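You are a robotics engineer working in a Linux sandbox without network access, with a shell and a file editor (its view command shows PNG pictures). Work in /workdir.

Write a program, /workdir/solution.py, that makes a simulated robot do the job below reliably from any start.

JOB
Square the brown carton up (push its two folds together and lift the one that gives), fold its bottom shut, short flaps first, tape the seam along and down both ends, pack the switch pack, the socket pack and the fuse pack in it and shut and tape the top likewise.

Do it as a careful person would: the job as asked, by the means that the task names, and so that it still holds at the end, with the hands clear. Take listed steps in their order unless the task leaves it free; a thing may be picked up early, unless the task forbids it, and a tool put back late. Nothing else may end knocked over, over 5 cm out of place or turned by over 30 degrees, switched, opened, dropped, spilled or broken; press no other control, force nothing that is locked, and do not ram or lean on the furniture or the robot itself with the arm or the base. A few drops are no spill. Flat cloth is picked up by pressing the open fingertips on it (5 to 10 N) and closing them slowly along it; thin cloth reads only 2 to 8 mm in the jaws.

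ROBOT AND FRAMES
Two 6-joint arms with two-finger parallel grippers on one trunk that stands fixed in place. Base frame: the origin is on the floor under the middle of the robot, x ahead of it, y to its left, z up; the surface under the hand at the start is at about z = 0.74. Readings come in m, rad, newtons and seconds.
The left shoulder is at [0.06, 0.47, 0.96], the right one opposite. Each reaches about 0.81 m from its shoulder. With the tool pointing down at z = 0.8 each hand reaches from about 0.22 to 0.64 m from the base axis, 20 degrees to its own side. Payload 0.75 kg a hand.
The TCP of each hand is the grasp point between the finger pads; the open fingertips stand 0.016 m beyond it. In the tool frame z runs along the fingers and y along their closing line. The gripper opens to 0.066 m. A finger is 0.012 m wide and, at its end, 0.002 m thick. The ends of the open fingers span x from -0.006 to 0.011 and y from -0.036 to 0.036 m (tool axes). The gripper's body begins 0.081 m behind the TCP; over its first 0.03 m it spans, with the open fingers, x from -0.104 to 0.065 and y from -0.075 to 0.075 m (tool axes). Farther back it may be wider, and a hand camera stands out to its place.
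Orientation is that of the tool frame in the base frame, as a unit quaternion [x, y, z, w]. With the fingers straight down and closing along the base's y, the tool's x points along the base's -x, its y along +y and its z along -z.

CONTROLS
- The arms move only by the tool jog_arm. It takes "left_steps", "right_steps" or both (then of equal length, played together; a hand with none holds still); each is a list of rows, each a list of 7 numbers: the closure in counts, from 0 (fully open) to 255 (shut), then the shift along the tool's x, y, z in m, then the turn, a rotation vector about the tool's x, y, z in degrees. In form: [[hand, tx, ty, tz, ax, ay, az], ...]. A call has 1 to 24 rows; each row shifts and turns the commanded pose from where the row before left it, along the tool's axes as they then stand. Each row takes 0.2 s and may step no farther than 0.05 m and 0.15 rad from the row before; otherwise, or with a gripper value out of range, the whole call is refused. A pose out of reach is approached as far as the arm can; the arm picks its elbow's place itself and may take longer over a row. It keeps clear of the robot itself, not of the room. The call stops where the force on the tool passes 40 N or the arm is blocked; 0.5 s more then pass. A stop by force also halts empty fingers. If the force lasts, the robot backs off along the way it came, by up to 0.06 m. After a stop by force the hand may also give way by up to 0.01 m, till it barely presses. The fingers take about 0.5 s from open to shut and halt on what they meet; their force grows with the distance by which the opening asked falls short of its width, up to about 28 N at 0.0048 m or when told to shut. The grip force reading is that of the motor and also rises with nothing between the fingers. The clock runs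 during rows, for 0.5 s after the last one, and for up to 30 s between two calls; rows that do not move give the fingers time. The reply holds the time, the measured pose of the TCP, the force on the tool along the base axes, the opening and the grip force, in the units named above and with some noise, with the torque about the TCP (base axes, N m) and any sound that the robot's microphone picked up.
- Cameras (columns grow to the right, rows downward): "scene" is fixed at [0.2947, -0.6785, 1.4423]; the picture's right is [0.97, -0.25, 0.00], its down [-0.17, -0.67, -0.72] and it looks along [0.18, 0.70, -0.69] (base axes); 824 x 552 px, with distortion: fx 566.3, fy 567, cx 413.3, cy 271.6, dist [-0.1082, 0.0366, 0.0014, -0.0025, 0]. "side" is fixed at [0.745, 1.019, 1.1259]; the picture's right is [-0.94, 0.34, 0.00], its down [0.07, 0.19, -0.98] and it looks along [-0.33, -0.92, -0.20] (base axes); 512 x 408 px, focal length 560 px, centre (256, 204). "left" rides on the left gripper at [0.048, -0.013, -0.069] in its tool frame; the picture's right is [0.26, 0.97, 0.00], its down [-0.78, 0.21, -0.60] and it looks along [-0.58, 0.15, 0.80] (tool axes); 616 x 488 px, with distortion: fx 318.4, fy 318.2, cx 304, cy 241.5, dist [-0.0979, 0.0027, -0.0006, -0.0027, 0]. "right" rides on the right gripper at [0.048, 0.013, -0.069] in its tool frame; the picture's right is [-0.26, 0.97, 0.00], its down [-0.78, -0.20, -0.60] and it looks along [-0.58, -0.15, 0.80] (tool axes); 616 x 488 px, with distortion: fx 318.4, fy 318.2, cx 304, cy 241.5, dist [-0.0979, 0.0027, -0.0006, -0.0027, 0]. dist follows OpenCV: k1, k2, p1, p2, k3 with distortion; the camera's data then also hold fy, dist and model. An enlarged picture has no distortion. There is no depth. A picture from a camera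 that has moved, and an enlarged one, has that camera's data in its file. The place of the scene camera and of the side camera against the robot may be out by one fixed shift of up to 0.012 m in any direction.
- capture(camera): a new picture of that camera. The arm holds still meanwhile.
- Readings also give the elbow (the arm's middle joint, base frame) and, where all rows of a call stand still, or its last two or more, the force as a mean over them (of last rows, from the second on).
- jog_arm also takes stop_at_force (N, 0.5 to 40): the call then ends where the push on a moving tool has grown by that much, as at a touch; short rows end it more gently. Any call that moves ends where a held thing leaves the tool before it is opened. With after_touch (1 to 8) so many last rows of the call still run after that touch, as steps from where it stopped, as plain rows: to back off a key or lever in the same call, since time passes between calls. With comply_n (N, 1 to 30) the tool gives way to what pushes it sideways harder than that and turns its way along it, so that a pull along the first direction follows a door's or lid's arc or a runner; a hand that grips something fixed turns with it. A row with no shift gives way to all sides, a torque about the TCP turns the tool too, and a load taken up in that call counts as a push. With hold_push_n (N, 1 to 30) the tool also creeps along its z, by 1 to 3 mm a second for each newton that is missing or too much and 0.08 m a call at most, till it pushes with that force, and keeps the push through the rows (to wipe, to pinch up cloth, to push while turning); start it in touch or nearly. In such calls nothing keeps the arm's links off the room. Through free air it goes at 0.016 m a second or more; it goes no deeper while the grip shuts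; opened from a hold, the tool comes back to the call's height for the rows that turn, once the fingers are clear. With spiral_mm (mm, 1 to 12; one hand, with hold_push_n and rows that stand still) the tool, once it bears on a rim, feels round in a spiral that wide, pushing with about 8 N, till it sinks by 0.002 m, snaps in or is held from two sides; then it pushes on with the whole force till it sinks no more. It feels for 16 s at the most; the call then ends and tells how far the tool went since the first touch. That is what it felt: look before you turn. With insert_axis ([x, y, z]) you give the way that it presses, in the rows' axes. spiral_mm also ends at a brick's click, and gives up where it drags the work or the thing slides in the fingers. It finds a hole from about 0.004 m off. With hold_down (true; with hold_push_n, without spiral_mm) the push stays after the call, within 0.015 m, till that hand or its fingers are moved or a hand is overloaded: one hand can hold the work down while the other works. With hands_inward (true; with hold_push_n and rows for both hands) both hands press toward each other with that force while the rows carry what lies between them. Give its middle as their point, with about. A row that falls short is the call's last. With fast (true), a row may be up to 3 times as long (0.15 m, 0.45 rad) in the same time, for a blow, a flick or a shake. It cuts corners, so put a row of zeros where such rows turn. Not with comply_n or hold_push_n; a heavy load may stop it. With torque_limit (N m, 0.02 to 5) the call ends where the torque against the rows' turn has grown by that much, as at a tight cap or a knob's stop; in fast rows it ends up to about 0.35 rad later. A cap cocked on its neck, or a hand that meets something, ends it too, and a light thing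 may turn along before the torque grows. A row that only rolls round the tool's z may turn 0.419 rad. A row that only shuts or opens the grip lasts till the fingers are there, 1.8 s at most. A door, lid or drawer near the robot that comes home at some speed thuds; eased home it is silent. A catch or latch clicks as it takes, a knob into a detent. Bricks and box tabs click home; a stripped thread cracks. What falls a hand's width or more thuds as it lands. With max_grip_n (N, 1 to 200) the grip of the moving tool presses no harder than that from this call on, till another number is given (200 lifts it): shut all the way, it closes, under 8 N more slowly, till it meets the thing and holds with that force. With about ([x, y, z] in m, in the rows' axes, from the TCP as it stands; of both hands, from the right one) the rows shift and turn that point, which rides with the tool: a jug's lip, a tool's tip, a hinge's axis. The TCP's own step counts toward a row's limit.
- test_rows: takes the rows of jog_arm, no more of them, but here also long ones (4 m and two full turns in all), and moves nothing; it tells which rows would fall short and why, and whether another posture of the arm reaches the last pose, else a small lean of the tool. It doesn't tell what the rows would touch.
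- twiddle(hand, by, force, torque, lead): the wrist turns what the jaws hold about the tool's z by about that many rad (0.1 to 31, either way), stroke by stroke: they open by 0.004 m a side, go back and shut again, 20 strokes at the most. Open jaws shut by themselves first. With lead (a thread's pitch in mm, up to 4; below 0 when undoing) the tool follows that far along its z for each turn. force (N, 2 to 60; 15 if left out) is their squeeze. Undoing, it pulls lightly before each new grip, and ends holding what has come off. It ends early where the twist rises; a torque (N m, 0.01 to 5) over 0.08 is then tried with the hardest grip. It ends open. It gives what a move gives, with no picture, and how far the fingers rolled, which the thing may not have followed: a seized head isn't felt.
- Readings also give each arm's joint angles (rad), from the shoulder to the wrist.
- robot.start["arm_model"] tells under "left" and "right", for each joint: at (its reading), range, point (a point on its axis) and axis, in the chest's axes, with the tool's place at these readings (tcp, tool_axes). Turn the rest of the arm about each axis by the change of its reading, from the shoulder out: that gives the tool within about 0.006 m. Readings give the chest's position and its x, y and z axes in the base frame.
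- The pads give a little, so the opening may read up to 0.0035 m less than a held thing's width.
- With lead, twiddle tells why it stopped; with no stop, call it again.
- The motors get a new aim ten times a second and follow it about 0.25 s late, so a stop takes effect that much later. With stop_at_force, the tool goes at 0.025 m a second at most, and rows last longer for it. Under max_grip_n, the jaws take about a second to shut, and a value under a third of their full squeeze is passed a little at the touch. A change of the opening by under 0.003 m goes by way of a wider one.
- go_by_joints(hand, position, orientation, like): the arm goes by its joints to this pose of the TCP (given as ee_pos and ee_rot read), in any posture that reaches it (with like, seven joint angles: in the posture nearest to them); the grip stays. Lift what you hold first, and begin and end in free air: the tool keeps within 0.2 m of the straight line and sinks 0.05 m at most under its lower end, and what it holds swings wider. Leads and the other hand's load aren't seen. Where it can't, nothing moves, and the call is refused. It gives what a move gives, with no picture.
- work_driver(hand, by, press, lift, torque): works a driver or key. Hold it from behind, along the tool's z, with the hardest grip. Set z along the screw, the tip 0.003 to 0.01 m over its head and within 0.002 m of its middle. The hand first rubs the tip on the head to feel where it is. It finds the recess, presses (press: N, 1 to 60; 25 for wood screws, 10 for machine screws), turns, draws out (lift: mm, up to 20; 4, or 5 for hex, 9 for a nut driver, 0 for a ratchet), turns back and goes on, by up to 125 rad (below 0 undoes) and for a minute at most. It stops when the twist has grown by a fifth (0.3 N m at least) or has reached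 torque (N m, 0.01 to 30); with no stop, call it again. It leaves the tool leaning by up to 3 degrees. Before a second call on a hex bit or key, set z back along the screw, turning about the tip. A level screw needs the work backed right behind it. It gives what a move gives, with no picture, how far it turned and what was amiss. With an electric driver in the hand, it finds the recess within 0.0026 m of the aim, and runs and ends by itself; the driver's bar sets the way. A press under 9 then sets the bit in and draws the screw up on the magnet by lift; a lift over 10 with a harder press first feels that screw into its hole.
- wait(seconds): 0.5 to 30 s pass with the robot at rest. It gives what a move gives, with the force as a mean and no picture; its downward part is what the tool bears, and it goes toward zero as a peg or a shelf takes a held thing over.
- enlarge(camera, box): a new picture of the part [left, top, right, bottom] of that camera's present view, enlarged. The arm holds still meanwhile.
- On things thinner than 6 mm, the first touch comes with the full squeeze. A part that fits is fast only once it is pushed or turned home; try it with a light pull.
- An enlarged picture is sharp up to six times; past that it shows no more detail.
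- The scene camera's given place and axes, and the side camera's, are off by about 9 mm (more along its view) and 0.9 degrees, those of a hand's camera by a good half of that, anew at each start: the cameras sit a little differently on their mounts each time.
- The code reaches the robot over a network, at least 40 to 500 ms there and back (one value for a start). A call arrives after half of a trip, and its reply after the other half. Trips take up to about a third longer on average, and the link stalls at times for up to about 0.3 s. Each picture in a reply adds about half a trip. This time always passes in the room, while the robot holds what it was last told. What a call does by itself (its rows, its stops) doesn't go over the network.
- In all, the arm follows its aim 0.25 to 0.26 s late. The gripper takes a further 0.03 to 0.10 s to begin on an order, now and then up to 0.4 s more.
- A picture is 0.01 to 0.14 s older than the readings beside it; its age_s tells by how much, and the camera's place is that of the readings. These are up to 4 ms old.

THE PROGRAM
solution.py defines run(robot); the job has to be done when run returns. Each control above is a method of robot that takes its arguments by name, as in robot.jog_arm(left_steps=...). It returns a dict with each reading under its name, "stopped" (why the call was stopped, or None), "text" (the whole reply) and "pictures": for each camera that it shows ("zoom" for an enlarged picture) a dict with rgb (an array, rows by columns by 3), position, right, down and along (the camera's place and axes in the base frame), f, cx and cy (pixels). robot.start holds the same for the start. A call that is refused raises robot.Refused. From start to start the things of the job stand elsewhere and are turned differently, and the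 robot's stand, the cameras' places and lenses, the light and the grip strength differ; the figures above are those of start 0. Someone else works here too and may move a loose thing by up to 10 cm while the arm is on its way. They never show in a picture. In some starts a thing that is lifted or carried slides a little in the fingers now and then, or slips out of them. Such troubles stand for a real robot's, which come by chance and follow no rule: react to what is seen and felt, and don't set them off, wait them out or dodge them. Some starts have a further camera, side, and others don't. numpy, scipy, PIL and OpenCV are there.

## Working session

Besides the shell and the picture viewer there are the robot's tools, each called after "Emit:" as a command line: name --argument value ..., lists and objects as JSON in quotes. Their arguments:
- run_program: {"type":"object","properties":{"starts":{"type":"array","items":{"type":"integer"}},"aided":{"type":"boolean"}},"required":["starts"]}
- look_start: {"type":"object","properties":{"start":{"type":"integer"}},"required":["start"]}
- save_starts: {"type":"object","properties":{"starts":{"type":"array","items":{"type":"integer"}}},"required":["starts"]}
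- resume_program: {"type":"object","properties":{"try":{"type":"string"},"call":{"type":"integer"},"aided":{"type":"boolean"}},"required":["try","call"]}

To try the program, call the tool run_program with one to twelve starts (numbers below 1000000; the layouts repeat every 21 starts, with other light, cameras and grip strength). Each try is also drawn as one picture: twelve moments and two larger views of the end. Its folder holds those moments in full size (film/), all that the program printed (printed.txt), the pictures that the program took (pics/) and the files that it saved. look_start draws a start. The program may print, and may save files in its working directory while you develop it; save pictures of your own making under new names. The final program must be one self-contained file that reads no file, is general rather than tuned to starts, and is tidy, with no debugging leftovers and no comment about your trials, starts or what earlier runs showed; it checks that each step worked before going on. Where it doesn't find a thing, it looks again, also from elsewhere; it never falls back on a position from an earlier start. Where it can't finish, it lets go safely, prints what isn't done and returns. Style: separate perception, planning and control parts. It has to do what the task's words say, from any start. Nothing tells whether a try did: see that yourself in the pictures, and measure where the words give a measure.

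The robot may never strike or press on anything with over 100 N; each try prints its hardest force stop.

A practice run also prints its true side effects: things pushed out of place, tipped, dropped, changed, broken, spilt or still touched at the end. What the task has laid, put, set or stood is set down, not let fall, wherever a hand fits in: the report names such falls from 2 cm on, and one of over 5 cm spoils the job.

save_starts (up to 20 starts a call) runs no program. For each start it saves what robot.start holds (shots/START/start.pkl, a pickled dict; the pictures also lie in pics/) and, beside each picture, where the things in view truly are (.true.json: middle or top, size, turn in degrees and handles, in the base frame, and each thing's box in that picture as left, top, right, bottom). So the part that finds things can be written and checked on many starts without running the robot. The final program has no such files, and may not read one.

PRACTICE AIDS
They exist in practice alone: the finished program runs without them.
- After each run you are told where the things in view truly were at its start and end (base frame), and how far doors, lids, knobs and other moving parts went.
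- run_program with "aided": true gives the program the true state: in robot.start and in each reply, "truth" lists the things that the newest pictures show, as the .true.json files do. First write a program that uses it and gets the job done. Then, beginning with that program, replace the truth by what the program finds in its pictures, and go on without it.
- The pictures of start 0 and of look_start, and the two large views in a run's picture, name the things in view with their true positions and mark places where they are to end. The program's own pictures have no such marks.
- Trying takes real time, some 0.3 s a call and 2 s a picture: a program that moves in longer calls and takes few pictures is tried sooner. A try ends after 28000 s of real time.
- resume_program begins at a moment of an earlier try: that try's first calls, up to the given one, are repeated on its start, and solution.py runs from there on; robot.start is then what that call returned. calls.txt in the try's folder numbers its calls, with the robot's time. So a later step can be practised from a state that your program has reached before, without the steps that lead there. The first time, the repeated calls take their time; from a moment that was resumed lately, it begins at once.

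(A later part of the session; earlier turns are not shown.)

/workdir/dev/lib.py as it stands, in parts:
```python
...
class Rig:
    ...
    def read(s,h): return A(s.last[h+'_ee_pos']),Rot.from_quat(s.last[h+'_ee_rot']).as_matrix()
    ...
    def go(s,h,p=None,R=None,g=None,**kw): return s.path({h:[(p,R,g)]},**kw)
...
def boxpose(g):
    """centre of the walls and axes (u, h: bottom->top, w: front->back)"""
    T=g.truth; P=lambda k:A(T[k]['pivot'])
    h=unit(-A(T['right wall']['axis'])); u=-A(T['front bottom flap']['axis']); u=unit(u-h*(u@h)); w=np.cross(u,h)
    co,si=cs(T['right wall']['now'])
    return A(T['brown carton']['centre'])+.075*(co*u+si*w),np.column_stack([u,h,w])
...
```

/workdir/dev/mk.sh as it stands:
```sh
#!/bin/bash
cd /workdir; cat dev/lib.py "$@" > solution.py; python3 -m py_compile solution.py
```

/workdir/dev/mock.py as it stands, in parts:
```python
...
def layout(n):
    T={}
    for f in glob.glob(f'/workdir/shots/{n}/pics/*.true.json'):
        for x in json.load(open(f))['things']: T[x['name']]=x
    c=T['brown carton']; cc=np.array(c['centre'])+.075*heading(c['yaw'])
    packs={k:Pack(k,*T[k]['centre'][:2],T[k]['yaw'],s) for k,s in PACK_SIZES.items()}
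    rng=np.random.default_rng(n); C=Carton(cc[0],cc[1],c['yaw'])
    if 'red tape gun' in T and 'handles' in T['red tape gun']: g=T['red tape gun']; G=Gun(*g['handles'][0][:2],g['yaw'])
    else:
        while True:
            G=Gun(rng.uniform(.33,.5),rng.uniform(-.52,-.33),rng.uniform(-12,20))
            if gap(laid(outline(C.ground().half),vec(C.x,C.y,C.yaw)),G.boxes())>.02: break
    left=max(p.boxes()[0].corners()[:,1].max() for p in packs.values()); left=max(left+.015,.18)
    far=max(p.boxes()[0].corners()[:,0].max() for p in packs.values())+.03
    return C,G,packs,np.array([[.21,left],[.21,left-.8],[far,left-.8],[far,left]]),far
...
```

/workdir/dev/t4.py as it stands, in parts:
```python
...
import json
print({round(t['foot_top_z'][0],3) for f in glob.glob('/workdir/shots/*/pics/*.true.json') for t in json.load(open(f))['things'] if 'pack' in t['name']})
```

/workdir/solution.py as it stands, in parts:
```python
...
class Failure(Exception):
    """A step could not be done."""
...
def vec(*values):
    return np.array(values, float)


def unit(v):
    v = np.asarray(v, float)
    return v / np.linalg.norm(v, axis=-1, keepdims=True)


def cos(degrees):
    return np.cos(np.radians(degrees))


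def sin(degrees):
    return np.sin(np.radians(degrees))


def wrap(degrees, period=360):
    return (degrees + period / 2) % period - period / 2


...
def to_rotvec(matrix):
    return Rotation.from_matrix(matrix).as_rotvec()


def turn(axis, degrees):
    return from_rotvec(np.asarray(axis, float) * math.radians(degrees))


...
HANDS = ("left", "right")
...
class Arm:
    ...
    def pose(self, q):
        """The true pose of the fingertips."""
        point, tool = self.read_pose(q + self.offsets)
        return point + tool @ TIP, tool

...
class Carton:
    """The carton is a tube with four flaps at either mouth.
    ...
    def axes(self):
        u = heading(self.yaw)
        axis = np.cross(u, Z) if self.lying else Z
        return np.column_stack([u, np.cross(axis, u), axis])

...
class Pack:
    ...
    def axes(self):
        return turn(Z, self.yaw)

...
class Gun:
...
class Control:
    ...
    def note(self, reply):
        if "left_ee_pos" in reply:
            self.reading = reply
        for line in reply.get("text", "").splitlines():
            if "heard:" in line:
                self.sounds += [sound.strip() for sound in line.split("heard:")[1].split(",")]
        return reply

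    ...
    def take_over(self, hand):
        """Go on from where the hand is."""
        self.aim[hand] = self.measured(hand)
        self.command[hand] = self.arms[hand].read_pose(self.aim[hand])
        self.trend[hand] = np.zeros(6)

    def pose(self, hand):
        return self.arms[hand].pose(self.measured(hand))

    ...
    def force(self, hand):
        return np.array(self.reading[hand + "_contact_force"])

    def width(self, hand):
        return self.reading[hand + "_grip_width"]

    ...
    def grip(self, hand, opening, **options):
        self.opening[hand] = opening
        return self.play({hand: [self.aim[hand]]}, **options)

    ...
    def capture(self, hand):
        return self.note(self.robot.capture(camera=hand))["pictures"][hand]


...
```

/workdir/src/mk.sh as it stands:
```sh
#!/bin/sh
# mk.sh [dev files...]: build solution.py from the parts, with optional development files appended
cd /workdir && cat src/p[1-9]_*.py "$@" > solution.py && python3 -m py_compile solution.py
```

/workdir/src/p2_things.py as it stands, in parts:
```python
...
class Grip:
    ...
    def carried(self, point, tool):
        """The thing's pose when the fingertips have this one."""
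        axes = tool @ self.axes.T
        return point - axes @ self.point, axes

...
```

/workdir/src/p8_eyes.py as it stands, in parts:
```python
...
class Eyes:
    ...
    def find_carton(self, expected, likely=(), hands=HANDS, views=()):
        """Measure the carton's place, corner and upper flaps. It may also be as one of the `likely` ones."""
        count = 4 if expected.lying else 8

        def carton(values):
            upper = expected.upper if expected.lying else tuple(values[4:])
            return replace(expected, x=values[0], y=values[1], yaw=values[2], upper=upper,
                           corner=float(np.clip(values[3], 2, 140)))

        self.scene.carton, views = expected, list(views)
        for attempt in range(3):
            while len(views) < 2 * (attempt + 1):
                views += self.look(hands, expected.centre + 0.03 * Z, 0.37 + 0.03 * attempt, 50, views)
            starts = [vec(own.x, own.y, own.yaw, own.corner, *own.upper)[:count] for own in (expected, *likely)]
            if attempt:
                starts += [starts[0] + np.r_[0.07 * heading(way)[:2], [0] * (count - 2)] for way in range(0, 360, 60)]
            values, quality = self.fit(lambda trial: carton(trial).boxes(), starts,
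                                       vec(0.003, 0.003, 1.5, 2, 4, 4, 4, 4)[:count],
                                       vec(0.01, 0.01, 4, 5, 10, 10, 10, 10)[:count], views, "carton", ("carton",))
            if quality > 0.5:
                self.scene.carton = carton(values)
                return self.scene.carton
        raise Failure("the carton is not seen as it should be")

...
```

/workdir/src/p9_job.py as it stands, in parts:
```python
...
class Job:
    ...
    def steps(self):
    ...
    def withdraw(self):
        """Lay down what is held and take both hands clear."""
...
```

```bash
cd /workdir; cat > dev/aid.py <<'E'


# ---------------------------------------------------------------- development shim
import pickle, sys, time, traceback, base64, zlib
np.set_printoptions(precision=3, suppress=True, linewidth=200)
RESUME = None
LAST = 99
TRUST = False
LOG = open('log.txt', 'w')
def log(*a, show=False):
    print(*a, file=LOG, flush=True)
    if show: print(*a)
def f3(v, k=1000): return '(' + ' '.join('%.0f' % (k * x) for x in v) + ')'
class Spy:
    def __init__(s, robot):
        s.robot, s.start, s.Refused, s.n, s.truth, s.job = robot, robot.start, robot.Refused, 0, {}, None
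        s.keep(robot.start)
    def keep(s, r):
        t = r.get('truth')
        if t:
            for x in (t['things'] if isinstance(t, dict) else t): s.truth[x['name']] = x
    def __getattr__(s, name):
        def call(**k):
            try: r = getattr(s.robot, name)(**k)
            except s.Refused as e:
                log('   refused', name, str(e)[:150]); raise
            s.n += 1; s.keep(r)
            names = [f.name + ':%d' % f.lineno if i == 0 else f.name for i, f in enumerate([f for f in traceback.extract_stack()[::-1] if hasattr(Job, f.name) or hasattr(Eyes, f.name)][:2])]
            o = '%d t%.0f %s %s' % (s.n, r.get('time', 0), name[:4], '<'.join(names))
            if 'left_ee_pos' in r and name != 'capture':
                c = s.job.control; keep = c.reading; c.reading = r
                for h in HANDS:
                    if h + '_steps' in k or k.get('hand') == h or name == 'wait':
                        o += ' %s%d%s F%s w%.0f' % (h[0].upper(), len(k.get(h + '_steps', [])), f3(c.pose(h)[0]), f3(r[h + '_contact_force'], 1), 1000 * r[h + '_grip_width'])
                c.reading = keep
                if 'right wall' in ' '.join(s.truth): o += ' | ' + brief(s)
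            o += ''.join(' ' + l.strip() for l in r.get('text', '').splitlines() if 'heard:' in l)
            log(o)
            if r.get('stopped'): log('%d %s STOP %s' % (s.n, names, r['stopped'][:110]), show=True)
            return r
        return call
def true_pose(spy):
    T = lambda k: spy.truth['brown carton ' + k]
    h = unit(-np.array(T('right wall')['axis'])); u = -np.array(T('front bottom flap')['axis']); u = unit(u - h * (u @ h)); w = np.cross(u, h)
    a = T('right wall')['now']
    return np.array(spy.truth['brown carton']['centre']) + .075 * (cos(a) * u + sin(a) * w), u, h, a
def true_carton(spy):
    c, u, h, a = true_pose(spy); F = lambda m, sides: tuple(spy.truth[f'brown carton {k} {m} flap']['now'] for k in sides.split())
    yaw = math.degrees(math.atan2(u[1], u[0]))
    if h[2] > .7: return Carton(c[0], c[1], yaw, False, 180 - a, F('top', 'left right back front'), F('bottom', 'left right back front'))
    return Carton(c[0], c[1], yaw, h[2] > -.7, a, F('bottom', 'left right front back'), F('top', 'left right front back'))
def brief(spy):
    try:
        c, u, h, a = true_pose(spy); k = true_carton(spy)
        return '%s y%.0f h%.0f u%.0f c%.0f %s' % (f3(c), k.yaw, math.degrees(math.asin(np.clip(h[2], -1, 1))), math.degrees(math.asin(u[2])), k.corner, f3(k.upper, 1))
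    except KeyError: return '?'
def plain(x):
    if isinstance(x, Grip): return ('Grip', x.point, x.axes)
    if isinstance(x, Box): return (type(x).__name__, x.name, x.centre, x.axes, x.half)
    if isinstance(x, (Carton, Pack, Gun, Scene)): return (type(x).__name__, *[plain(v) for v in x.__dict__.values()])
    if isinstance(x, dict): return {k: plain(v) for k, v in x.items()}
    if isinstance(x, list): return [plain(v) for v in x]
    return x
def unplain(x):
    if isinstance(x, tuple) and x and isinstance(x[0], str) and x[0] in ('Grip', 'Box', 'Drum', 'Carton', 'Pack', 'Gun', 'Scene'): return globals()[x[0]](*[unplain(v) for v in x[1:]])
    if isinstance(x, dict): return {k: unplain(v) for k, v in x.items()}
    if isinstance(x, list): return [unplain(v) for v in x]
    return x
def arm_state(arms): return {h: (a.offsets, a.seat, a.camera, a.held) for h, a in arms.items()}
RealEyes = Eyes
class Eyes(RealEyes):
    shift = np.zeros(3); taken = []; count = 0
    @property
    def spy(s): return s.control.robot
    def moved(s, t):
        p = turn(Z, s.shift[2]) @ vec(t.x - .45, t.y + .1, 0) + vec(.45 + s.shift[0], s.shift[1] - .1, 0)
        return replace(t, x=p[0], y=p[1], yaw=t.yaw + s.shift[2])
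    def true(s, like):
        T = s.spy.truth
        if isinstance(like, Carton): return s.moved(true_carton(s.spy))
        if isinstance(like, Gun): t = T['red tape gun']; return s.moved(Gun(*t['handles'][0][:2], t['yaw']))
        t = T[like.name]; return s.moved(Pack(like.name, *t['centre'][:2], t['yaw'], like.size, t['foot_top_z'][0]))
    def take(s, hand):
        v = super().take(hand); s.taken.append(v); return v
    def fit(s, *a):
        r = super().fit(*a); s.quality.append(round(float(r[1]), 2)); return r
    def record(s, kind, args, f, views=()):
        s.taken, s.quality, before, t = list(views), [], plain(s.scene), time.process_time()
        try: got = f()
        except Failure as e: got = None; err = e
        s.count += 1
        pickle.dump(dict(kind=kind, args=plain(list(args)), scene=before, arms=arm_state(s.control.arms), card=s.card, mounts=s.mounts, truth=s.spy.truth, shift=s.shift, got=plain(got),
            poses={h: s.control.pose(h) for h in HANDS},
            views=[(cv2.imencode('.png', v.rgb)[1], v.hand, v.f, v.middle, v.postures, v.openings) for v in s.taken]), open('see%03d_%s.pkl' % (s.spy.n, kind), 'wb'))
        s.note = '%d see %s n%d q%s %.0fs' % (s.spy.n, kind, len(s.taken), s.quality, time.process_time() - t)
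        return got
    def judge(s, got, like):
        if not s.spy.truth:
            log(s.note, got and (f3((got.x, got.y)) + ' %.1f' % got.yaw + (' c%.0f %s' % (got.corner, f3(got.upper, 1)) if isinstance(got, Carton) else '')), show=not got)
            if got is None: raise Failure('not seen')
            return got
        t = s.true(like)
        if got is None:
            log(s.note, 'FAILED', show=True)
            if TRUST: raise Failure('not seen')
            return t
        d = [got.x - t.x, got.y - t.y]; dy = wrap(got.yaw - t.yaw, 180 if isinstance(t, Pack) else 360); o = f3(d) + ' %.1f' % dy
        bad = np.hypot(*d) > .006 or abs(dy) > 3
        if isinstance(t, Carton):
            e = np.array(got.upper) - t.upper; o += ' c%.0f %s' % (got.corner - t.corner, f3(e, 1)); bad |= abs(got.corner - t.corner) > 5 or np.abs(e).max() > 12
        log(s.note, 'err', o, 'BAD' if bad else '', show=bad)
        return t if bad and not TRUST else got
    def survey(s):
        s.record('survey', (), super().survey)
        S = s.scene
        if s.spy.truth:
            s.spy.capture(camera='scene')
            things = [S.carton, S.gun, *S.packs.values()]
            def err(sh):
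                s.shift = sh; return np.array([[k.x - s.true(k).x, k.y - s.true(k).y] for k in things]).ravel()
            s.shift = least_squares(err, np.zeros(3), x_scale=[.01, .01, 1]).x
            log(s.note, 'shift', s.shift, 'err', f3(err(s.shift)), f3([wrap(k.yaw - s.true(k).yaw, 180) for k in things], 1), show=True)
    def find_carton(s, expected, likely=(), hands=HANDS, views=()):
        got = s.record('carton', (expected, list(likely)), lambda: RealEyes.find_carton(s, expected, likely, hands, views), views)
        s.scene.carton = s.judge(got, expected); return s.scene.carton
    def find_lying(s, expected, *a):
        return s.judge(s.record('lying', (expected, *a), lambda: RealEyes.find_lying(s, expected, *a)), expected)
    def find_held(s, hand, grip, boxes, colour, views):
        got = s.record('held', (hand, grip, boxes, colour), lambda: RealEyes.find_held(s, hand, grip, boxes, colour, views), views)
        o = 'none' if got is None else f3(grip.axes.T @ (got.point - grip.point)) + f3(np.degrees(to_rotvec(grip.axes.T @ got.axes)), 1)
        if s.spy.truth and colour != 'gun':
            for g in (grip, got or grip):
                c = g.carried(*s.control.pose(hand))[0]; t = s.true(Pack(colour, 0, 0, 0, (0, 0, 0))); o += ' err' + f3([c[0] - t.x, c[1] - t.y, c[2] - s.spy.truth[colour]['centre'][2]])
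        log(s.note, o, show=got is None); return got
def run(robot):
    spy = Spy(robot); job = spy.job = Job(spy); first = 0; t0 = time.time()
    if RESUME:
        st = pickle.loads(zlib.decompress(base64.b64decode(RESUME))); first = st['k']; spy.n = st['n']; spy.truth = {**st['truth'], **spy.truth} if spy.truth else {}
        for h in HANDS: a = job.arms[h]; a.offsets, a.seat, a.camera, _ = st['arms'][h]; job.control.take_over(h)
        job.scene.__dict__.update(unplain(st['scene']).__dict__); job.work = unplain(st['work']); job.control.opening.update(st['opening'])
        job.eyes.card, job.eyes.shift, job.eyes.mounts = st['card'], st['shift'], st['mounts']; job.control.command.update(st['command'])
    try:
        for k, (name, step) in list(enumerate(job.steps()))[first:LAST + 1]:
            pickle.dump(dict(k=k, n=spy.n, truth=spy.truth, arms=arm_state(job.arms), scene=plain(job.scene), work=plain(job.work), opening=job.control.opening, command=job.control.command,
                             card=job.eyes.card, shift=job.eyes.shift, mounts=job.eyes.mounts), open('state%d.pkl' % k, 'wb'))
            log('== %d %s @%d %.0fs %s' % (k, name, spy.n, time.time() - t0, brief(spy) if spy.truth else ''), show=True)
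            step()
    except Exception as e:
        log('TROUBLE', repr(e), [(f.name, f.lineno) for f in traceback.extract_tb(e.__traceback__)][1:], show=True)
    log('end @%d %s' % (spy.n, brief(spy) if spy.truth else ''), show=True)
    job.withdraw()
E
cat > dev/go.sh <<'E'
#!/bin/sh
# go.sh [run K] [NAME=value ...]: build with the shim, optionally resuming at step K of a run
cd /workdir; python3 - "$@" <<'P'
import sys,base64,zlib,pickle,glob
a=[x for x in sys.argv[1:] if '=' not in x]; o=''
if a:
    d=glob.glob(f'runs/{a[0]}*')[0]; b=open(f'{d}/state{a[1]}.pkl','rb').read(); o+='RESUME=%r\n'%base64.b64encode(zlib.compress(b)); print('resume',d,'call',pickle.loads(b)['n'])
o+=''.join(x+'\n' for x in sys.argv[1:] if '=' in x)
open('/tmp/opts.py','w').write(o)
P
src/mk.sh dev/aid.py /tmp/opts.py
E
chmod +x dev/go.sh; dev/go.sh LAST=3; grep -n "Eyes(" solution.py
```

```text
1797:        self.eyes = Eyes(self.control, self.mover, self.scene)
2296:class Eyes(RealEyes):
```

```bash
cd /workdir; dev/go.sh LAST=4
```

```text
(no output)
```

Emit:
run_program --starts '[4,19]' --aided true

```text
start 4: the program ran to its end; ended at 474 s after 196 calls; force stops 0; side effects: none; picture: runs/060_start4/film.png
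truly, at the start (base frame, m): brown carton middle [0.404, -0.041, 0.742], turned -73.0 degrees; switch pack middle [0.312, 0.188, 0.757], turned -50.0 degrees; brown carton inside top [0.361, -0.054, 0.818], turned -73.0 degrees; socket pack middle [0.485, 0.178, 0.759], turned 89.0 degrees; fuse pack middle [0.597, 0.166, 0.757], turned 28.0 degrees; brown carton front bottom flap middle [0.319, -0.067, 0.742], turned to 0.0 degrees (shut 90.0, open 0.0); brown carton left bottom flap middle [0.312, -0.032, 0.748], turned to 0.0 degrees (shut 90.0, open 0.0); brown carton back bottom flap middle [0.362, -0.211, 0.751], turned to 0.0 degrees (shut 90.0, open 0.0); brown carton left wall middle [0.394, -0.008, 0.748], turned to 2.0 degrees (shut 90.0, open 0.0); brown carton back wall middle [0.447, -0.185, 0.751], turned to 178.0 degrees (shut 90.0, open 0.0); brown carton right bottom flap middle [0.376, -0.243, 0.744], turned to -0.0 degrees (shut 90.0, open 0.0); brown carton right wall middle [0.458, -0.218, 0.744], turned to 2.0 degrees (shut 90.0, open 0.0); brown carton left top flap middle [0.475, 0.017, 0.748], turned to 0.0 degrees (shut 90.0, open 0.0); brown carton front top flap middle [0.489, -0.015, 0.742], turned to 0.0 degrees (shut 90.0, open 0.0); brown carton back top flap middle [0.532, -0.159, 0.751], turned to 0.0 degrees (shut 90.0, open 0.0); brown carton right top flap middle [0.539, -0.194, 0.744], turned to -0.0 degrees (shut 90.0, open 0.0)
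truly, at the end (base frame, m): brown carton middle [0.372, -0.105, 0.895], turned -44.0 degrees; switch pack middle [0.3, 0.267, 0.757], turned 20.0 degrees; brown carton inside top [0.403, -0.073, 0.819], turned -44.0 degrees; socket pack middle [0.485, 0.178, 0.759], turned 89.0 degrees; fuse pack middle [0.597, 0.166, 0.757], turned 28.0 degrees; brown carton front top flap middle [0.31, -0.169, 0.895], turned to 0.2 degrees (shut 90.0, open 0.0); brown carton front bottom flap middle [0.434, -0.042, 0.895], turned to 0.4 degrees (shut 90.0, open 0.0); brown carton right top flap middle [0.391, -0.242, 0.819], turned to -0.0 degrees (shut 90.0, open 0.0); brown carton right wall middle [0.45, -0.181, 0.818], turned to 92.1 degrees (shut 90.0, open 0.0); brown carton right bottom flap middle [0.509, -0.12, 0.819], turned to 0.9 degrees (shut 90.0, open 0.0)
truly, parts that move: brown carton front bottom flap turns from 90 (shut) to 0 (open) degrees: 0 at the start, 0 to 0.4 on the way, 0.4 at the end; brown carton left bottom flap turns from 90 (shut) to 0 (open) degrees: 0 at the start, 0 to 0.9 on the way, 0.9 at the end; brown carton back bottom flap turns from 90 (shut) to 0 (open) degrees: 0 at the start, 0 to 1.1 on the way, 0.6 at the end; brown carton left wall turns from 90 (shut) to 0 (open) degrees: 2 at the start, 2 to 135 on the way, 92.1 at the end; brown carton back wall turns from 90 (shut) to 0 (open) degrees: 178 at the start, 45 to 178 on the way, 87.9 at the end; brown carton right bottom flap turns from 90 (shut) to 0 (open) degrees: -0 at the start, -0 to 0.9 on the way, 0.9 at the end; brown carton right wall turns from 90 (shut) to 0 (open) degrees: 2 at the start, 2 to 135 on the way, 92.1 at the end; brown carton left top flap turns from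 90 (shut) to 0 (open) degrees: 0 at the start, 0 to 0 on the way, -0 at the end
== 0 look the table over @0 0s (426 -113 745) y-73 h-0 u-0 c2 (0 -0 0 0)
40 see survey n16 q[] 30s shift [0.001 0.    0.239] err (0 -1 -0 0 -0 0 0 0 -0 0) (-0 0 -0 0 0)
== 1 square the carton up @41 168s (426 -113 745) y-73 h-0 u-0 c2 (0 -0 0 0)
== 2 stand the carton bottom up @116 380s (414 -77 817) y-73 h-0 u-0 c92 (-0 0 0 0)
142 see carton n6 q[0.19, 0.23, 0.29] 9s FAILED
168 see carton n6 q[0.19, 0.25, 0.19] 7s FAILED
194 see carton n6 q[0.14, 0.3, 0.17] 9s FAILED
== 3 fold the bottom shut @194 604s (370 -103 820) y-44 h-0 u0 c92 (1 1 0 1)
TROUBLE Failure('the hands cannot both reach their places') [('fold_bottom', 1983), ('swing', 1967), ('both', 1825), ('pair', 700)]
end @194 (370 -103 820) y-44 h-0 u0 c92 (1 1 0 1)

start 19: the program ran to its end; ended at 748 s after 275 calls; force stops 0; side effects: none; picture: runs/060_start19/film.png
truly, at the start (base frame, m): brown carton middle [0.363, -0.089, 0.742], turned -87.0 degrees; switch pack middle [0.452, 0.159, 0.757], turned -175.0 degrees; brown carton inside top [0.318, -0.091, 0.818], turned -87.0 degrees; socket pack middle [0.61, 0.132, 0.759], turned 118.0 degrees; fuse pack middle [0.63, -0.096, 0.757], turned 72.0 degrees; brown carton back wall middle [0.371, -0.238, 0.751], turned to 178.0 degrees (shut 90.0, open 0.0); brown carton right wall middle [0.373, -0.274, 0.744], turned to 2.0 degrees (shut 90.0, open 0.0); brown carton back bottom flap middle [0.282, -0.243, 0.751], turned to 0.0 degrees (shut 90.0, open 0.0); brown carton back top flap middle [0.46, -0.234, 0.751], turned to 0.0 degrees (shut 90.0, open 0.0); brown carton right bottom flap middle [0.288, -0.278, 0.744], turned to -0.0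 degrees (shut 90.0, open 0.0); brown carton right top flap middle [0.458, -0.269, 0.744], turned to -0.0 degrees (shut 90.0, open 0.0); brown carton left wall middle [0.361, -0.054, 0.748], turned to 2.0 degrees (shut 90.0, open 0.0); brown carton front bottom flap middle [0.274, -0.094, 0.742], turned to 0.0 degrees (shut 90.0, open 0.0); brown carton front top flap middle [0.452, -0.084, 0.742], turned to 0.0 degrees (shut 90.0, open 0.0); brown carton left bottom flap middle [0.276, -0.058, 0.748], turned to 0.0 degrees (shut 90.0, open 0.0); brown carton left top flap middle [0.446, -0.049, 0.748], turned to 0.0 degrees (shut 90.0, open 0.0)
truly, at the end (base frame, m): brown carton middle [0.426, -0.012, 0.742], turned -80.0 degrees; switch pack middle [0.509, 0.177, 0.757], turned 143.0 degrees; brown carton inside top [0.382, -0.02, 0.818], turned -80.0 degrees; socket pack middle [0.616, 0.134, 0.759], turned 114.0 degrees; fuse pack middle [0.583, 0.024, 0.757], turned 97.0 degrees
truly, parts that move: brown carton back wall turns from 90 (shut) to 0 (open) degrees: 178 at the start, 178 to 178 on the way, 178 at the end; brown carton right wall turns from 90 (shut) to 0 (open) degrees: 2 at the start, 2 to 2 on the way, 2 at the end; brown carton back bottom flap turns from 90 (shut) to 0 (open) degrees: 0 at the start, -0.7 to 0.2 on the way, -0 at the end; brown carton back top flap turns from 90 (shut) to 0 (open) degrees: 0 at the start, -0.3 to 0.4 on the way, 0.4 at the end; brown carton right bottom flap turns from 90 (shut) to 0 (open) degrees: -0 at the start, -0 to 0.8 on the way, -0 at the end; brown carton right top flap turns from 90 (shut) to 0 (open) degrees: -0 at the start, -0 to 0.6 on the way, 0 at the end; brown carton left wall turns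 from 90 (shut) to 0 (open) degrees: 2 at the start, 2 to 2 on the way, 2 at the end; brown carton front bottom flap turns from 90 (shut) to 0 (open) degrees: 0 at the start, 0 to 0.9 on the way, 0.2 at the end
== 0 look the table over @0 0s (367 -164 745) y-87 h-0 u0 c2 (0 -0 0 0)
40 see survey n16 q[] 33s shift [-0.001  0.003 -0.014] err (0 -0 0 0 -0 0 0 0 -1 -0) (0 -0 -0 0 -0)
== 1 square the carton up @41 185s (367 -164 745) y-87 h-0 u0 c2 (0 -0 0 0)
142 ['push_folds:1919', 'square'] STOP stopped in row 18 (right hand): the arm was blocked; the commanded pose is now the measured one
181 ['push_folds:1919', 'square'] STOP stopped in row 18 (right hand): the arm was blocked; the commanded pose is now the measured one
211 ['push_folds:1919', 'square'] STOP stopped in row 21 (right hand): the arm was blocked; the commanded pose is now the measured one
238 ['push_folds:1919', 'square'] STOP stopped in row 20 (right hand): the arm was blocked; the commanded pose is now the measured one
265 ['push_folds:1919', 'square'] STOP stopped in row 20 (right hand): the arm was blocked; the commanded pose is now the measured one
TROUBLE Failure('the carton does not stay square') [('square', 1908)]
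end @273 (440 -86 745) y-80 h-0 u-0 c2 (-0 -0 0 -0)
```

```bash
cd /workdir; sed -n '42,145p' runs/060_start4/log.txt | cut -c1-190
```

```text
41 t0 capt survey:2342
40 see survey n16 q[] 30s shift [0.001 0.    0.239] err (0 -1 -0 0 -0 0 0 0 -0 0) (-0 0 -0 0 0)
== 1 square the carton up @41 168s (426 -113 745) y-73 h-0 u-0 c2 (0 -0 0 0)
42 t127 jog_ begin_alone:1836<slide L24(370 159 892) F(2 -0 3) w66 | (426 -113 745) y-73 h-0 u-0 c2 (0 -0 0 0)
43 t128 jog_ begin_alone:1836<slide L3(316 186 840) F(1 -1 2) w66 | (426 -113 745) y-73 h-0 u-0 c2 (0 -0 0 0)
44 t129 go_b begin_alone:1836<slide L0(311 189 833) F(1 -2 3) w66 | (426 -113 745) y-73 h-0 u-0 c2 (0 -0 0 0)
45 t131 jog_ slide:1844<slide_pack L7(311 188 773) F(-1 3 17) w66 | (426 -113 745) y-73 h-0 u-0 c2 (0 -0 0 0)
46 t134 jog_ slide:1845<slide_pack L10(383 239 774) F(-7 2 11) w66 | (426 -113 745) y-73 h-0 u-0 c2 (0 -0 0 0)
47 t134 jog_ slide:1846<slide_pack L1(383 239 774) F(-9 2 10) w66 | (426 -113 745) y-73 h-0 u-0 c2 (0 -0 0 0)
48 t136 jog_ shift:835<slide L5(391 245 841) F(-2 -0 -4) w66 | (426 -113 745) y-73 h-0 u-0 c2 (0 -0 0 0)
49 t139 jog_ look:1694<find_lying L5(367 208 893) F(6 -6 -0) w66 | (426 -113 745) y-73 h-0 u-0 c2 (0 -0 0 0)
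50 t0 capt take:1609<take
50 see lying n1 q[0.96] 3s err (0 1) -0.6 
51 t143 jog_ begin_alone:1836<slide L2(391 239 833) F(-8 4 0) w66 | (426 -113 745) y-73 h-0 u-0 c2 (0 -0 0 0)
52 t143 go_b begin_alone:1836<slide L0(383 233 833) F(8 -5 -3) w66 | (426 -113 745) y-73 h-0 u-0 c2 (0 -0 0 0)
53 t145 jog_ slide:1844<slide_pack L7(381 233 773) F(0 1 14) w66 | (426 -113 745) y-73 h-0 u-0 c2 (0 -0 0 0)
54 t148 jog_ slide:1845<slide_pack L7(328 246 774) F(8 -3 5) w65 | (426 -113 745) y-73 h-0 u-0 c2 (0 -0 0 0)
55 t148 jog_ slide:1846<slide_pack L1(328 246 774) F(7 -3 3) w65 | (426 -113 745) y-73 h-0 u-0 c2 (0 -0 0 0)
56 t150 jog_ shift:835<slide L5(325 246 846) F(0 0 -5) w66 | (426 -113 745) y-73 h-0 u-0 c2 (0 -0 0 0)
57 t153 jog_ look:1694<find_lying L5(287 200 896) F(4 -5 -3) w66 | (426 -113 745) y-73 h-0 u-0 c2 (0 -0 0 0)
58 t0 capt take:1609<take
58 see lying n1 q[0.96] 2s err (0 1) -0.4 
59 t156 jog_ begin_alone:1836<slide L3(328 241 835) F(-6 5 0) w66 | (426 -113 745) y-73 h-0 u-0 c2 (0 -0 0 0)
60 t158 jog_ slide:1844<slide_pack L7(325 244 773) F(0 1 15) w66 | (426 -113 745) y-73 h-0 u-0 c2 (0 -0 0 0)
61 t160 jog_ slide:1845<slide_pack L3(352 239 774) F(-10 4 8) w66 | (426 -113 745) y-73 h-0 u-0 c2 (0 -0 0 0)
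62 t160 jog_ slide:1846<slide_pack L1(353 239 774) F(-8 3 9) w66 | (426 -113 745) y-73 h-0 u-0 c2 (0 -0 0 0)
63 t162 jog_ shift:835<slide L5(360 240 844) F(-1 0 -6) w66 | (426 -113 745) y-73 h-0 u-0 c2 (0 -0 0 0)
64 t166 jog_ look:1694<find_lying L5(337 200 896) F(6 -5 -1) w66 | (426 -113 745) y-73 h-0 u-0 c2 (0 -0 0 0)
65 t0 capt take:1609<take
65 see lying n1 q[0.96] 3s err (1 1) 0.2 
66 t169 jog_ begin_alone:1836<slide L3(363 241 833) F(-7 4 1) w66 | (426 -113 745) y-73 h-0 u-0 c2 (0 -0 0 0)
67 t170 go_b begin_alone:1836<slide L0(356 240 833) F(7 -4 -2) w66 | (426 -113 745) y-73 h-0 u-0 c2 (0 -0 0 0)
68 t172 jog_ slide:1844<slide_pack L7(355 240 773) F(-2 2 20) w66 | (426 -113 745) y-73 h-0 u-0 c2 (0 -0 0 0)
69 t174 jog_ slide:1845<slide_pack L5(320 237 774) F(8 -3 6) w66 | (426 -113 745) y-73 h-0 u-0 c2 (0 -0 0 0)
70 t174 jog_ slide:1846<slide_pack L1(320 237 774) F(8 -2 6) w66 | (426 -113 745) y-73 h-0 u-0 c2 (0 -0 0 0)
71 t176 jog_ shift:835<slide L5(314 236 847) F(-1 -0 -4) w66 | (426 -113 745) y-73 h-0 u-0 c2 (0 -0 0 0)
72 t180 jog_ look:1694<find_lying L7(271 196 898) F(2 -3 -3) w66 | (426 -113 745) y-73 h-0 u-0 c2 (0 -0 0 0)
73 t0 capt take:1609<take
73 see lying n1 q[0.8] 3s err (-0 1) -0.2 
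74 t184 jog_ begin_alone:1836<slide L4(315 232 834) F(-5 5 0) w66 | (426 -113 745) y-73 h-0 u-0 c2 (0 -0 0 0)
75 t184 go_b begin_alone:1836<slide L0(320 233 833) F(-5 4 -0) w66 | (426 -113 745) y-73 h-0 u-0 c2 (0 -0 0 0)
76 t186 jog_ slide:1844<slide_pack L7(320 235 773) F(-2 3 22) w66 | (426 -113 745) y-73 h-0 u-0 c2 (0 -0 0 0)
77 t188 jog_ slide:1845<slide_pack L3(332 239 773) F(-9 2 14) w66 | (426 -113 745) y-73 h-0 u-0 c2 (0 -0 0 0)
78 t188 jog_ slide:1846<slide_pack L1(332 239 773) F(-8 1 13) w66 | (426 -113 745) y-73 h-0 u-0 c2 (0 -0 0 0)
79 t190 jog_ shift:835<slide L5(341 246 843) F(-1 0 -4) w66 | (426 -113 745) y-73 h-0 u-0 c2 (0 -0 0 0)
80 t194 jog_ look:1694<find_lying L6(313 210 894) F(4 -6 -1) w66 | (426 -113 745) y-73 h-0 u-0 c2 (0 -0 0 0)
81 t0 capt take:1609<take
81 see lying n1 q[0.97] 3s err (0 1) 0.1 
82 t198 jog_ begin_alone:1836<slide L4(343 245 829) F(-6 4 1) w66 | (426 -113 745) y-73 h-0 u-0 c2 (0 -0 0 0)
83 t199 go_b begin_alone:1836<slide L0(334 237 835) F(7 -4 -3) w66 | (426 -113 745) y-73 h-0 u-0 c2 (0 -0 0 0)
84 t201 jog_ slide:1844<slide_pack L7(333 238 773) F(-3 4 22) w65 | (426 -113 745) y-73 h-0 u-0 c2 (0 -0 0 0)
85 t202 jog_ slide:1845<slide_pack L3(311 234 774) F(8 -4 4) w65 | (426 -113 745) y-73 h-0 u-0 c2 (0 -0 0 0)
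86 t203 jog_ slide:1846<slide_pack L1(310 234 774) F(8 -3 5) w65 | (426 -113 745) y-73 h-0 u-0 c2 (0 -0 0 0)
87 t204 jog_ shift:835<slide L5(306 233 846) F(-0 1 -5) w66 | (426 -113 745) y-73 h-0 u-0 c2 (0 -0 0 0)
88 t208 jog_ look:1694<find_lying L6(268 193 899) F(-1 1 -6) w66 | (426 -113 745) y-73 h-0 u-0 c2 (0 -0 0 0)
89 t0 capt take:1609<take
89 see lying n1 q[0.87] 3s err (0 0) -0.6 
90 t212 jog_ begin_alone:1836<slide L4(307 233 836) F(-1 1 1) w66 | (426 -113 745) y-73 h-0 u-0 c2 (0 -0 0 0)
91 t214 jog_ slide:1844<slide_pack L7(305 235 773) F(-6 5 20) w65 | (426 -113 745) y-73 h-0 u-0 c2 (0 -0 0 0)
92 t215 jog_ slide:1845<slide_pack L2(306 242 774) F(5 -8 4) w66 | (426 -113 745) y-73 h-0 u-0 c2 (0 -0 0 0)
93 t216 jog_ slide:1846<slide_pack L1(306 242 774) F(3 -8 3) w66 | (426 -113 745) y-73 h-0 u-0 c2 (0 -0 0 0)
94 t217 jog_ shift:835<slide L5(307 246 846) F(-1 -0 -4) w66 | (426 -113 745) y-73 h-0 u-0 c2 (0 -0 0 0)
95 t222 jog_ look:1694<find_lying L6(281 207 899) F(1 -0 -4) w66 | (426 -113 745) y-73 h-0 u-0 c2 (0 -0 0 0)
96 t0 capt take:1609<take
96 see lying n1 q[0.96] 4s err (-0 1) -0.3 
97 t227 jog_ begin:1829<push_folds L13(370 89 804) F(-5 4 3) w0 | (426 -113 745) y-73 h-0 u-0 c2 (0 -0 0 0)
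98 t228 go_b begin:1829<push_folds L0(367 82 802) F(-4 7 2) w0 | (426 -113 745) y-73 h-0 u-0 c2 (0 -0 0 0)
99 t232 jog_ begin:1829<push_folds R17(491 -307 817) F(-10 -2 2) w0 | (426 -113 745) y-73 h-0 u-0 c2 (0 -0 0 0)
100 t233 go_b begin:1829<push_folds R0(485 -310 808) F(1 -1 2) w0 | (426 -113 745) y-73 h-0 u-0 c2 (0 -0 0 0)
101 t235 jog_ push_folds:1914<square L4(368 82 753) F(-6 5 4) w0 R4(483 -310 758) F(-8 -1 3) w0 | (426 -113 745) y-73 h-0 u-0 c2 (0 -0 0 0)
102 t237 jog_ push_folds:1916<square L6(370 79 740) F(-8 11 18) w0 R6(492 -310 744) F(-12 -2 17) w0 | (426 -113 745) y-73 h-0 u-0 c2 (0 -0 0 0)
103 t238 jog_ push_folds:1918<square L4(367 82 740) F(5 -4 -7) w0 R4(485 -311 748) F(9 2 -6) w0 | (426 -113 745) y-73 h-0 u-0 c2 (0 -0 0 0)
104 t244 jog_ push_folds:1919<square L24(387 54 740) F(4 2 1) w0 R24(486 -287 811) F(2 -11 -1) w0 | (437 -117 776) y-74 h-0 u0 c27 (0 -0 0 0)
105 t249 jog_ push_folds:1919<square L24(381 57 740) F(2 2 6) w0 R24(455 -186 890) F(-6 -8 4) w0 | (420 -64 816) y-73 h-0 u-1 c78 (0 -0 0 0)
106 t253 jog_ push_folds:1919<square L17(380 58 740) F(-2 5 6) w0 R17(439 -120 880) F(-7 -13 0) w0 | (412 -49 817) y-74 h1 u-3 c121 (0 -0 0 0)
107 t257 jog_ push_folds:1920<square L15(356 121 760) F(4 -5 -5) w0 R15(421 -91 864) F(-0 -0 4) w0 | (400 -29 801) y-74 h-0 u0 c128 (0 -0 0 0)
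108 t259 jog_ push_folds:1921<square L6(344 160 859) F(5 -5 -4) w0 | (400 -29 801) y-74 h-0 u0 c128 (0 -0 0 0)
109 t260 jog_ shift:835<push_folds R2(417 -85 859) F(-2 0 6) w0 | (399 -26 799) y-74 h-0 u0 c131 (0 -0 0 0)
110 t261 jog_ shift:835<push_folds R2(417 -85 852) F(2 2 6) w0 | (400 -30 795) y-74 h-0 u0 c135 (0 -0 0 0)
111 t269 wait push_folds:1925<square L0(343 162 859) F(3 -3 -4) w0 R0(417 -85 851) F(1 2 7) w0 | (400 -30 795) y-74 h-0 u0 c135 (-0 0 0 0)
112 t273 jog_ shift:835<push_folds R15(438 -150 975) F(-1 1 -5) w0 | (414 -77 817) y-73 h-0 u-0 c92 (-0 0 0 0)
113 t275 jog_ look:1694<find_carton R6(499 -227 1044) F(-1 0 -4) w66 | (414 -77 817) y-73 h-0 u-0 c92 (-0 0 0 0)
114 t279 jog_ look:1694<find_carton L12(314 120 1040) F(-0 0 -5) w66 | (414 -77 817) y-73 h-0 u-0 c92 (-0 0 0 0)
115 t0 capt take:1609<take
116 t0 capt take:1609<take
116 see carton n2 q[0.76] 2s err (-1 -0) -0.6 c-0 (0 0 -0 0) 
== 2 stand the carton bottom up @116 380s (414 -77 817) y-73 h-0 u-0 c92 (-0 0 0 0)
117 t286 jog_ begin:1829<carry L24(451 156 1013) F(-4 4 1) w66 | (414 -77 817) y-73 h-0 u-0 c92 (-0 0 0 0)
118 t290 jog_ begin:1829<carry L16(370 78 946) F(-6 5 2) w66 | (414 -77 817) y-73 h-0 u-0 c92 (-0 0 0 0)
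119 t291 go_b begin:1829<carry L0(369 75 948) F(1 2 -5) w66 | (414 -77 817) y-73 h-0 u-0 c92 (-0 0 0 0)
120 t296 jog_ begin:1829<carry R24(691 -400 996) F(2 1 4) w66 | (414 -77 817) y-73 h-0 u-0 c92 (-0 0 0 0)
121 t300 jog_ begin:1829<carry R18(460 -228 947) F(2 2 3) w66 | (414 -77 817) y-73 h-0 u-0 c92 (-0 0 0 0)
122 t302 jog_ carry:1953<turn_over L7(375 61 830) F(-3 4 4) w66 R7(456 -212 827) F(-8 -2 4) w66 | (414 -77 817) y-73 h-0 u-0 c92 (-0 0 0 0)
123 t304 jog_ carry:1954<turn_over L3(379 43 828) F(-6 7 5) w66 R3(449 -198 828) F(10 0 -6) w66 | (414 -78 817) y-74 h-0 u0 c92 (-0 0 0 0)
124 t306 jog_ carry:1955<turn_over L9(383 41 828) F(-7 10 6) w66 R9(452 -200 828) F(9 -4 -5) w66 | (415 -80 817) y-74 h-0 u0 c90 (-0 0 0 0)
125 t312 jog_ carry:1956<turn_over L24(371 27 935) F(5 5 -6) w66 R24(416 -198 940) F(-6 -10 2) w66 | (488 -65 741) y-79 h-89 u-0 c90 (-0 0 0 0)
126 t314 jog_ carry:1956<turn_over L8(297 -12 902) F(-4 11 1) w66 R8(476 -164 906) F(-15 -9 -1) w66 | (443 -55 677) y-42 h-30 u0 c86 (0 1 0 0)
127 t316 jog_ carry:1957<turn_over L6(295 -14 853) F(-8 10 4) w66 R6(474 -165 863) F(7 -4 2) w66 | (435 -82 670) y-41 h-9 u1 c78 (1 1 0 0)
128 t317 jog_ carry:1959<turn_over L3(297 -0 864) F(3 -8 -4) w66 R3(477 -164 865) F(-16 -6 1) w66 | (426 -89 668) y-41 h-0 u0 c79 (1 1 0 0)
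129 t319 jog_ carry:1960<turn_over L7(285 7 996) F(1 0 -5) w66 R7(487 -174 994) F(-1 -1 -4) w66 | (426 -89 668) y-41 h-0 u0 c79 (1 1 0 0)
130 t322 jog_ look:1694<find_carton R10(476 -198 1115) F(15 3 6) w66 | (426 -89 668) y-41 h-0 u0 c79 (1 1 0 0)
131 t326 jog_ look:1694<find_carton L19(221 9 1088) F(2 -9 2) w66 | (426 -89 668) y-41 h-0 u0 c79 (1 1 0 0)
132 t0 capt take:1609<take
133 t0 capt take:1609<take
```

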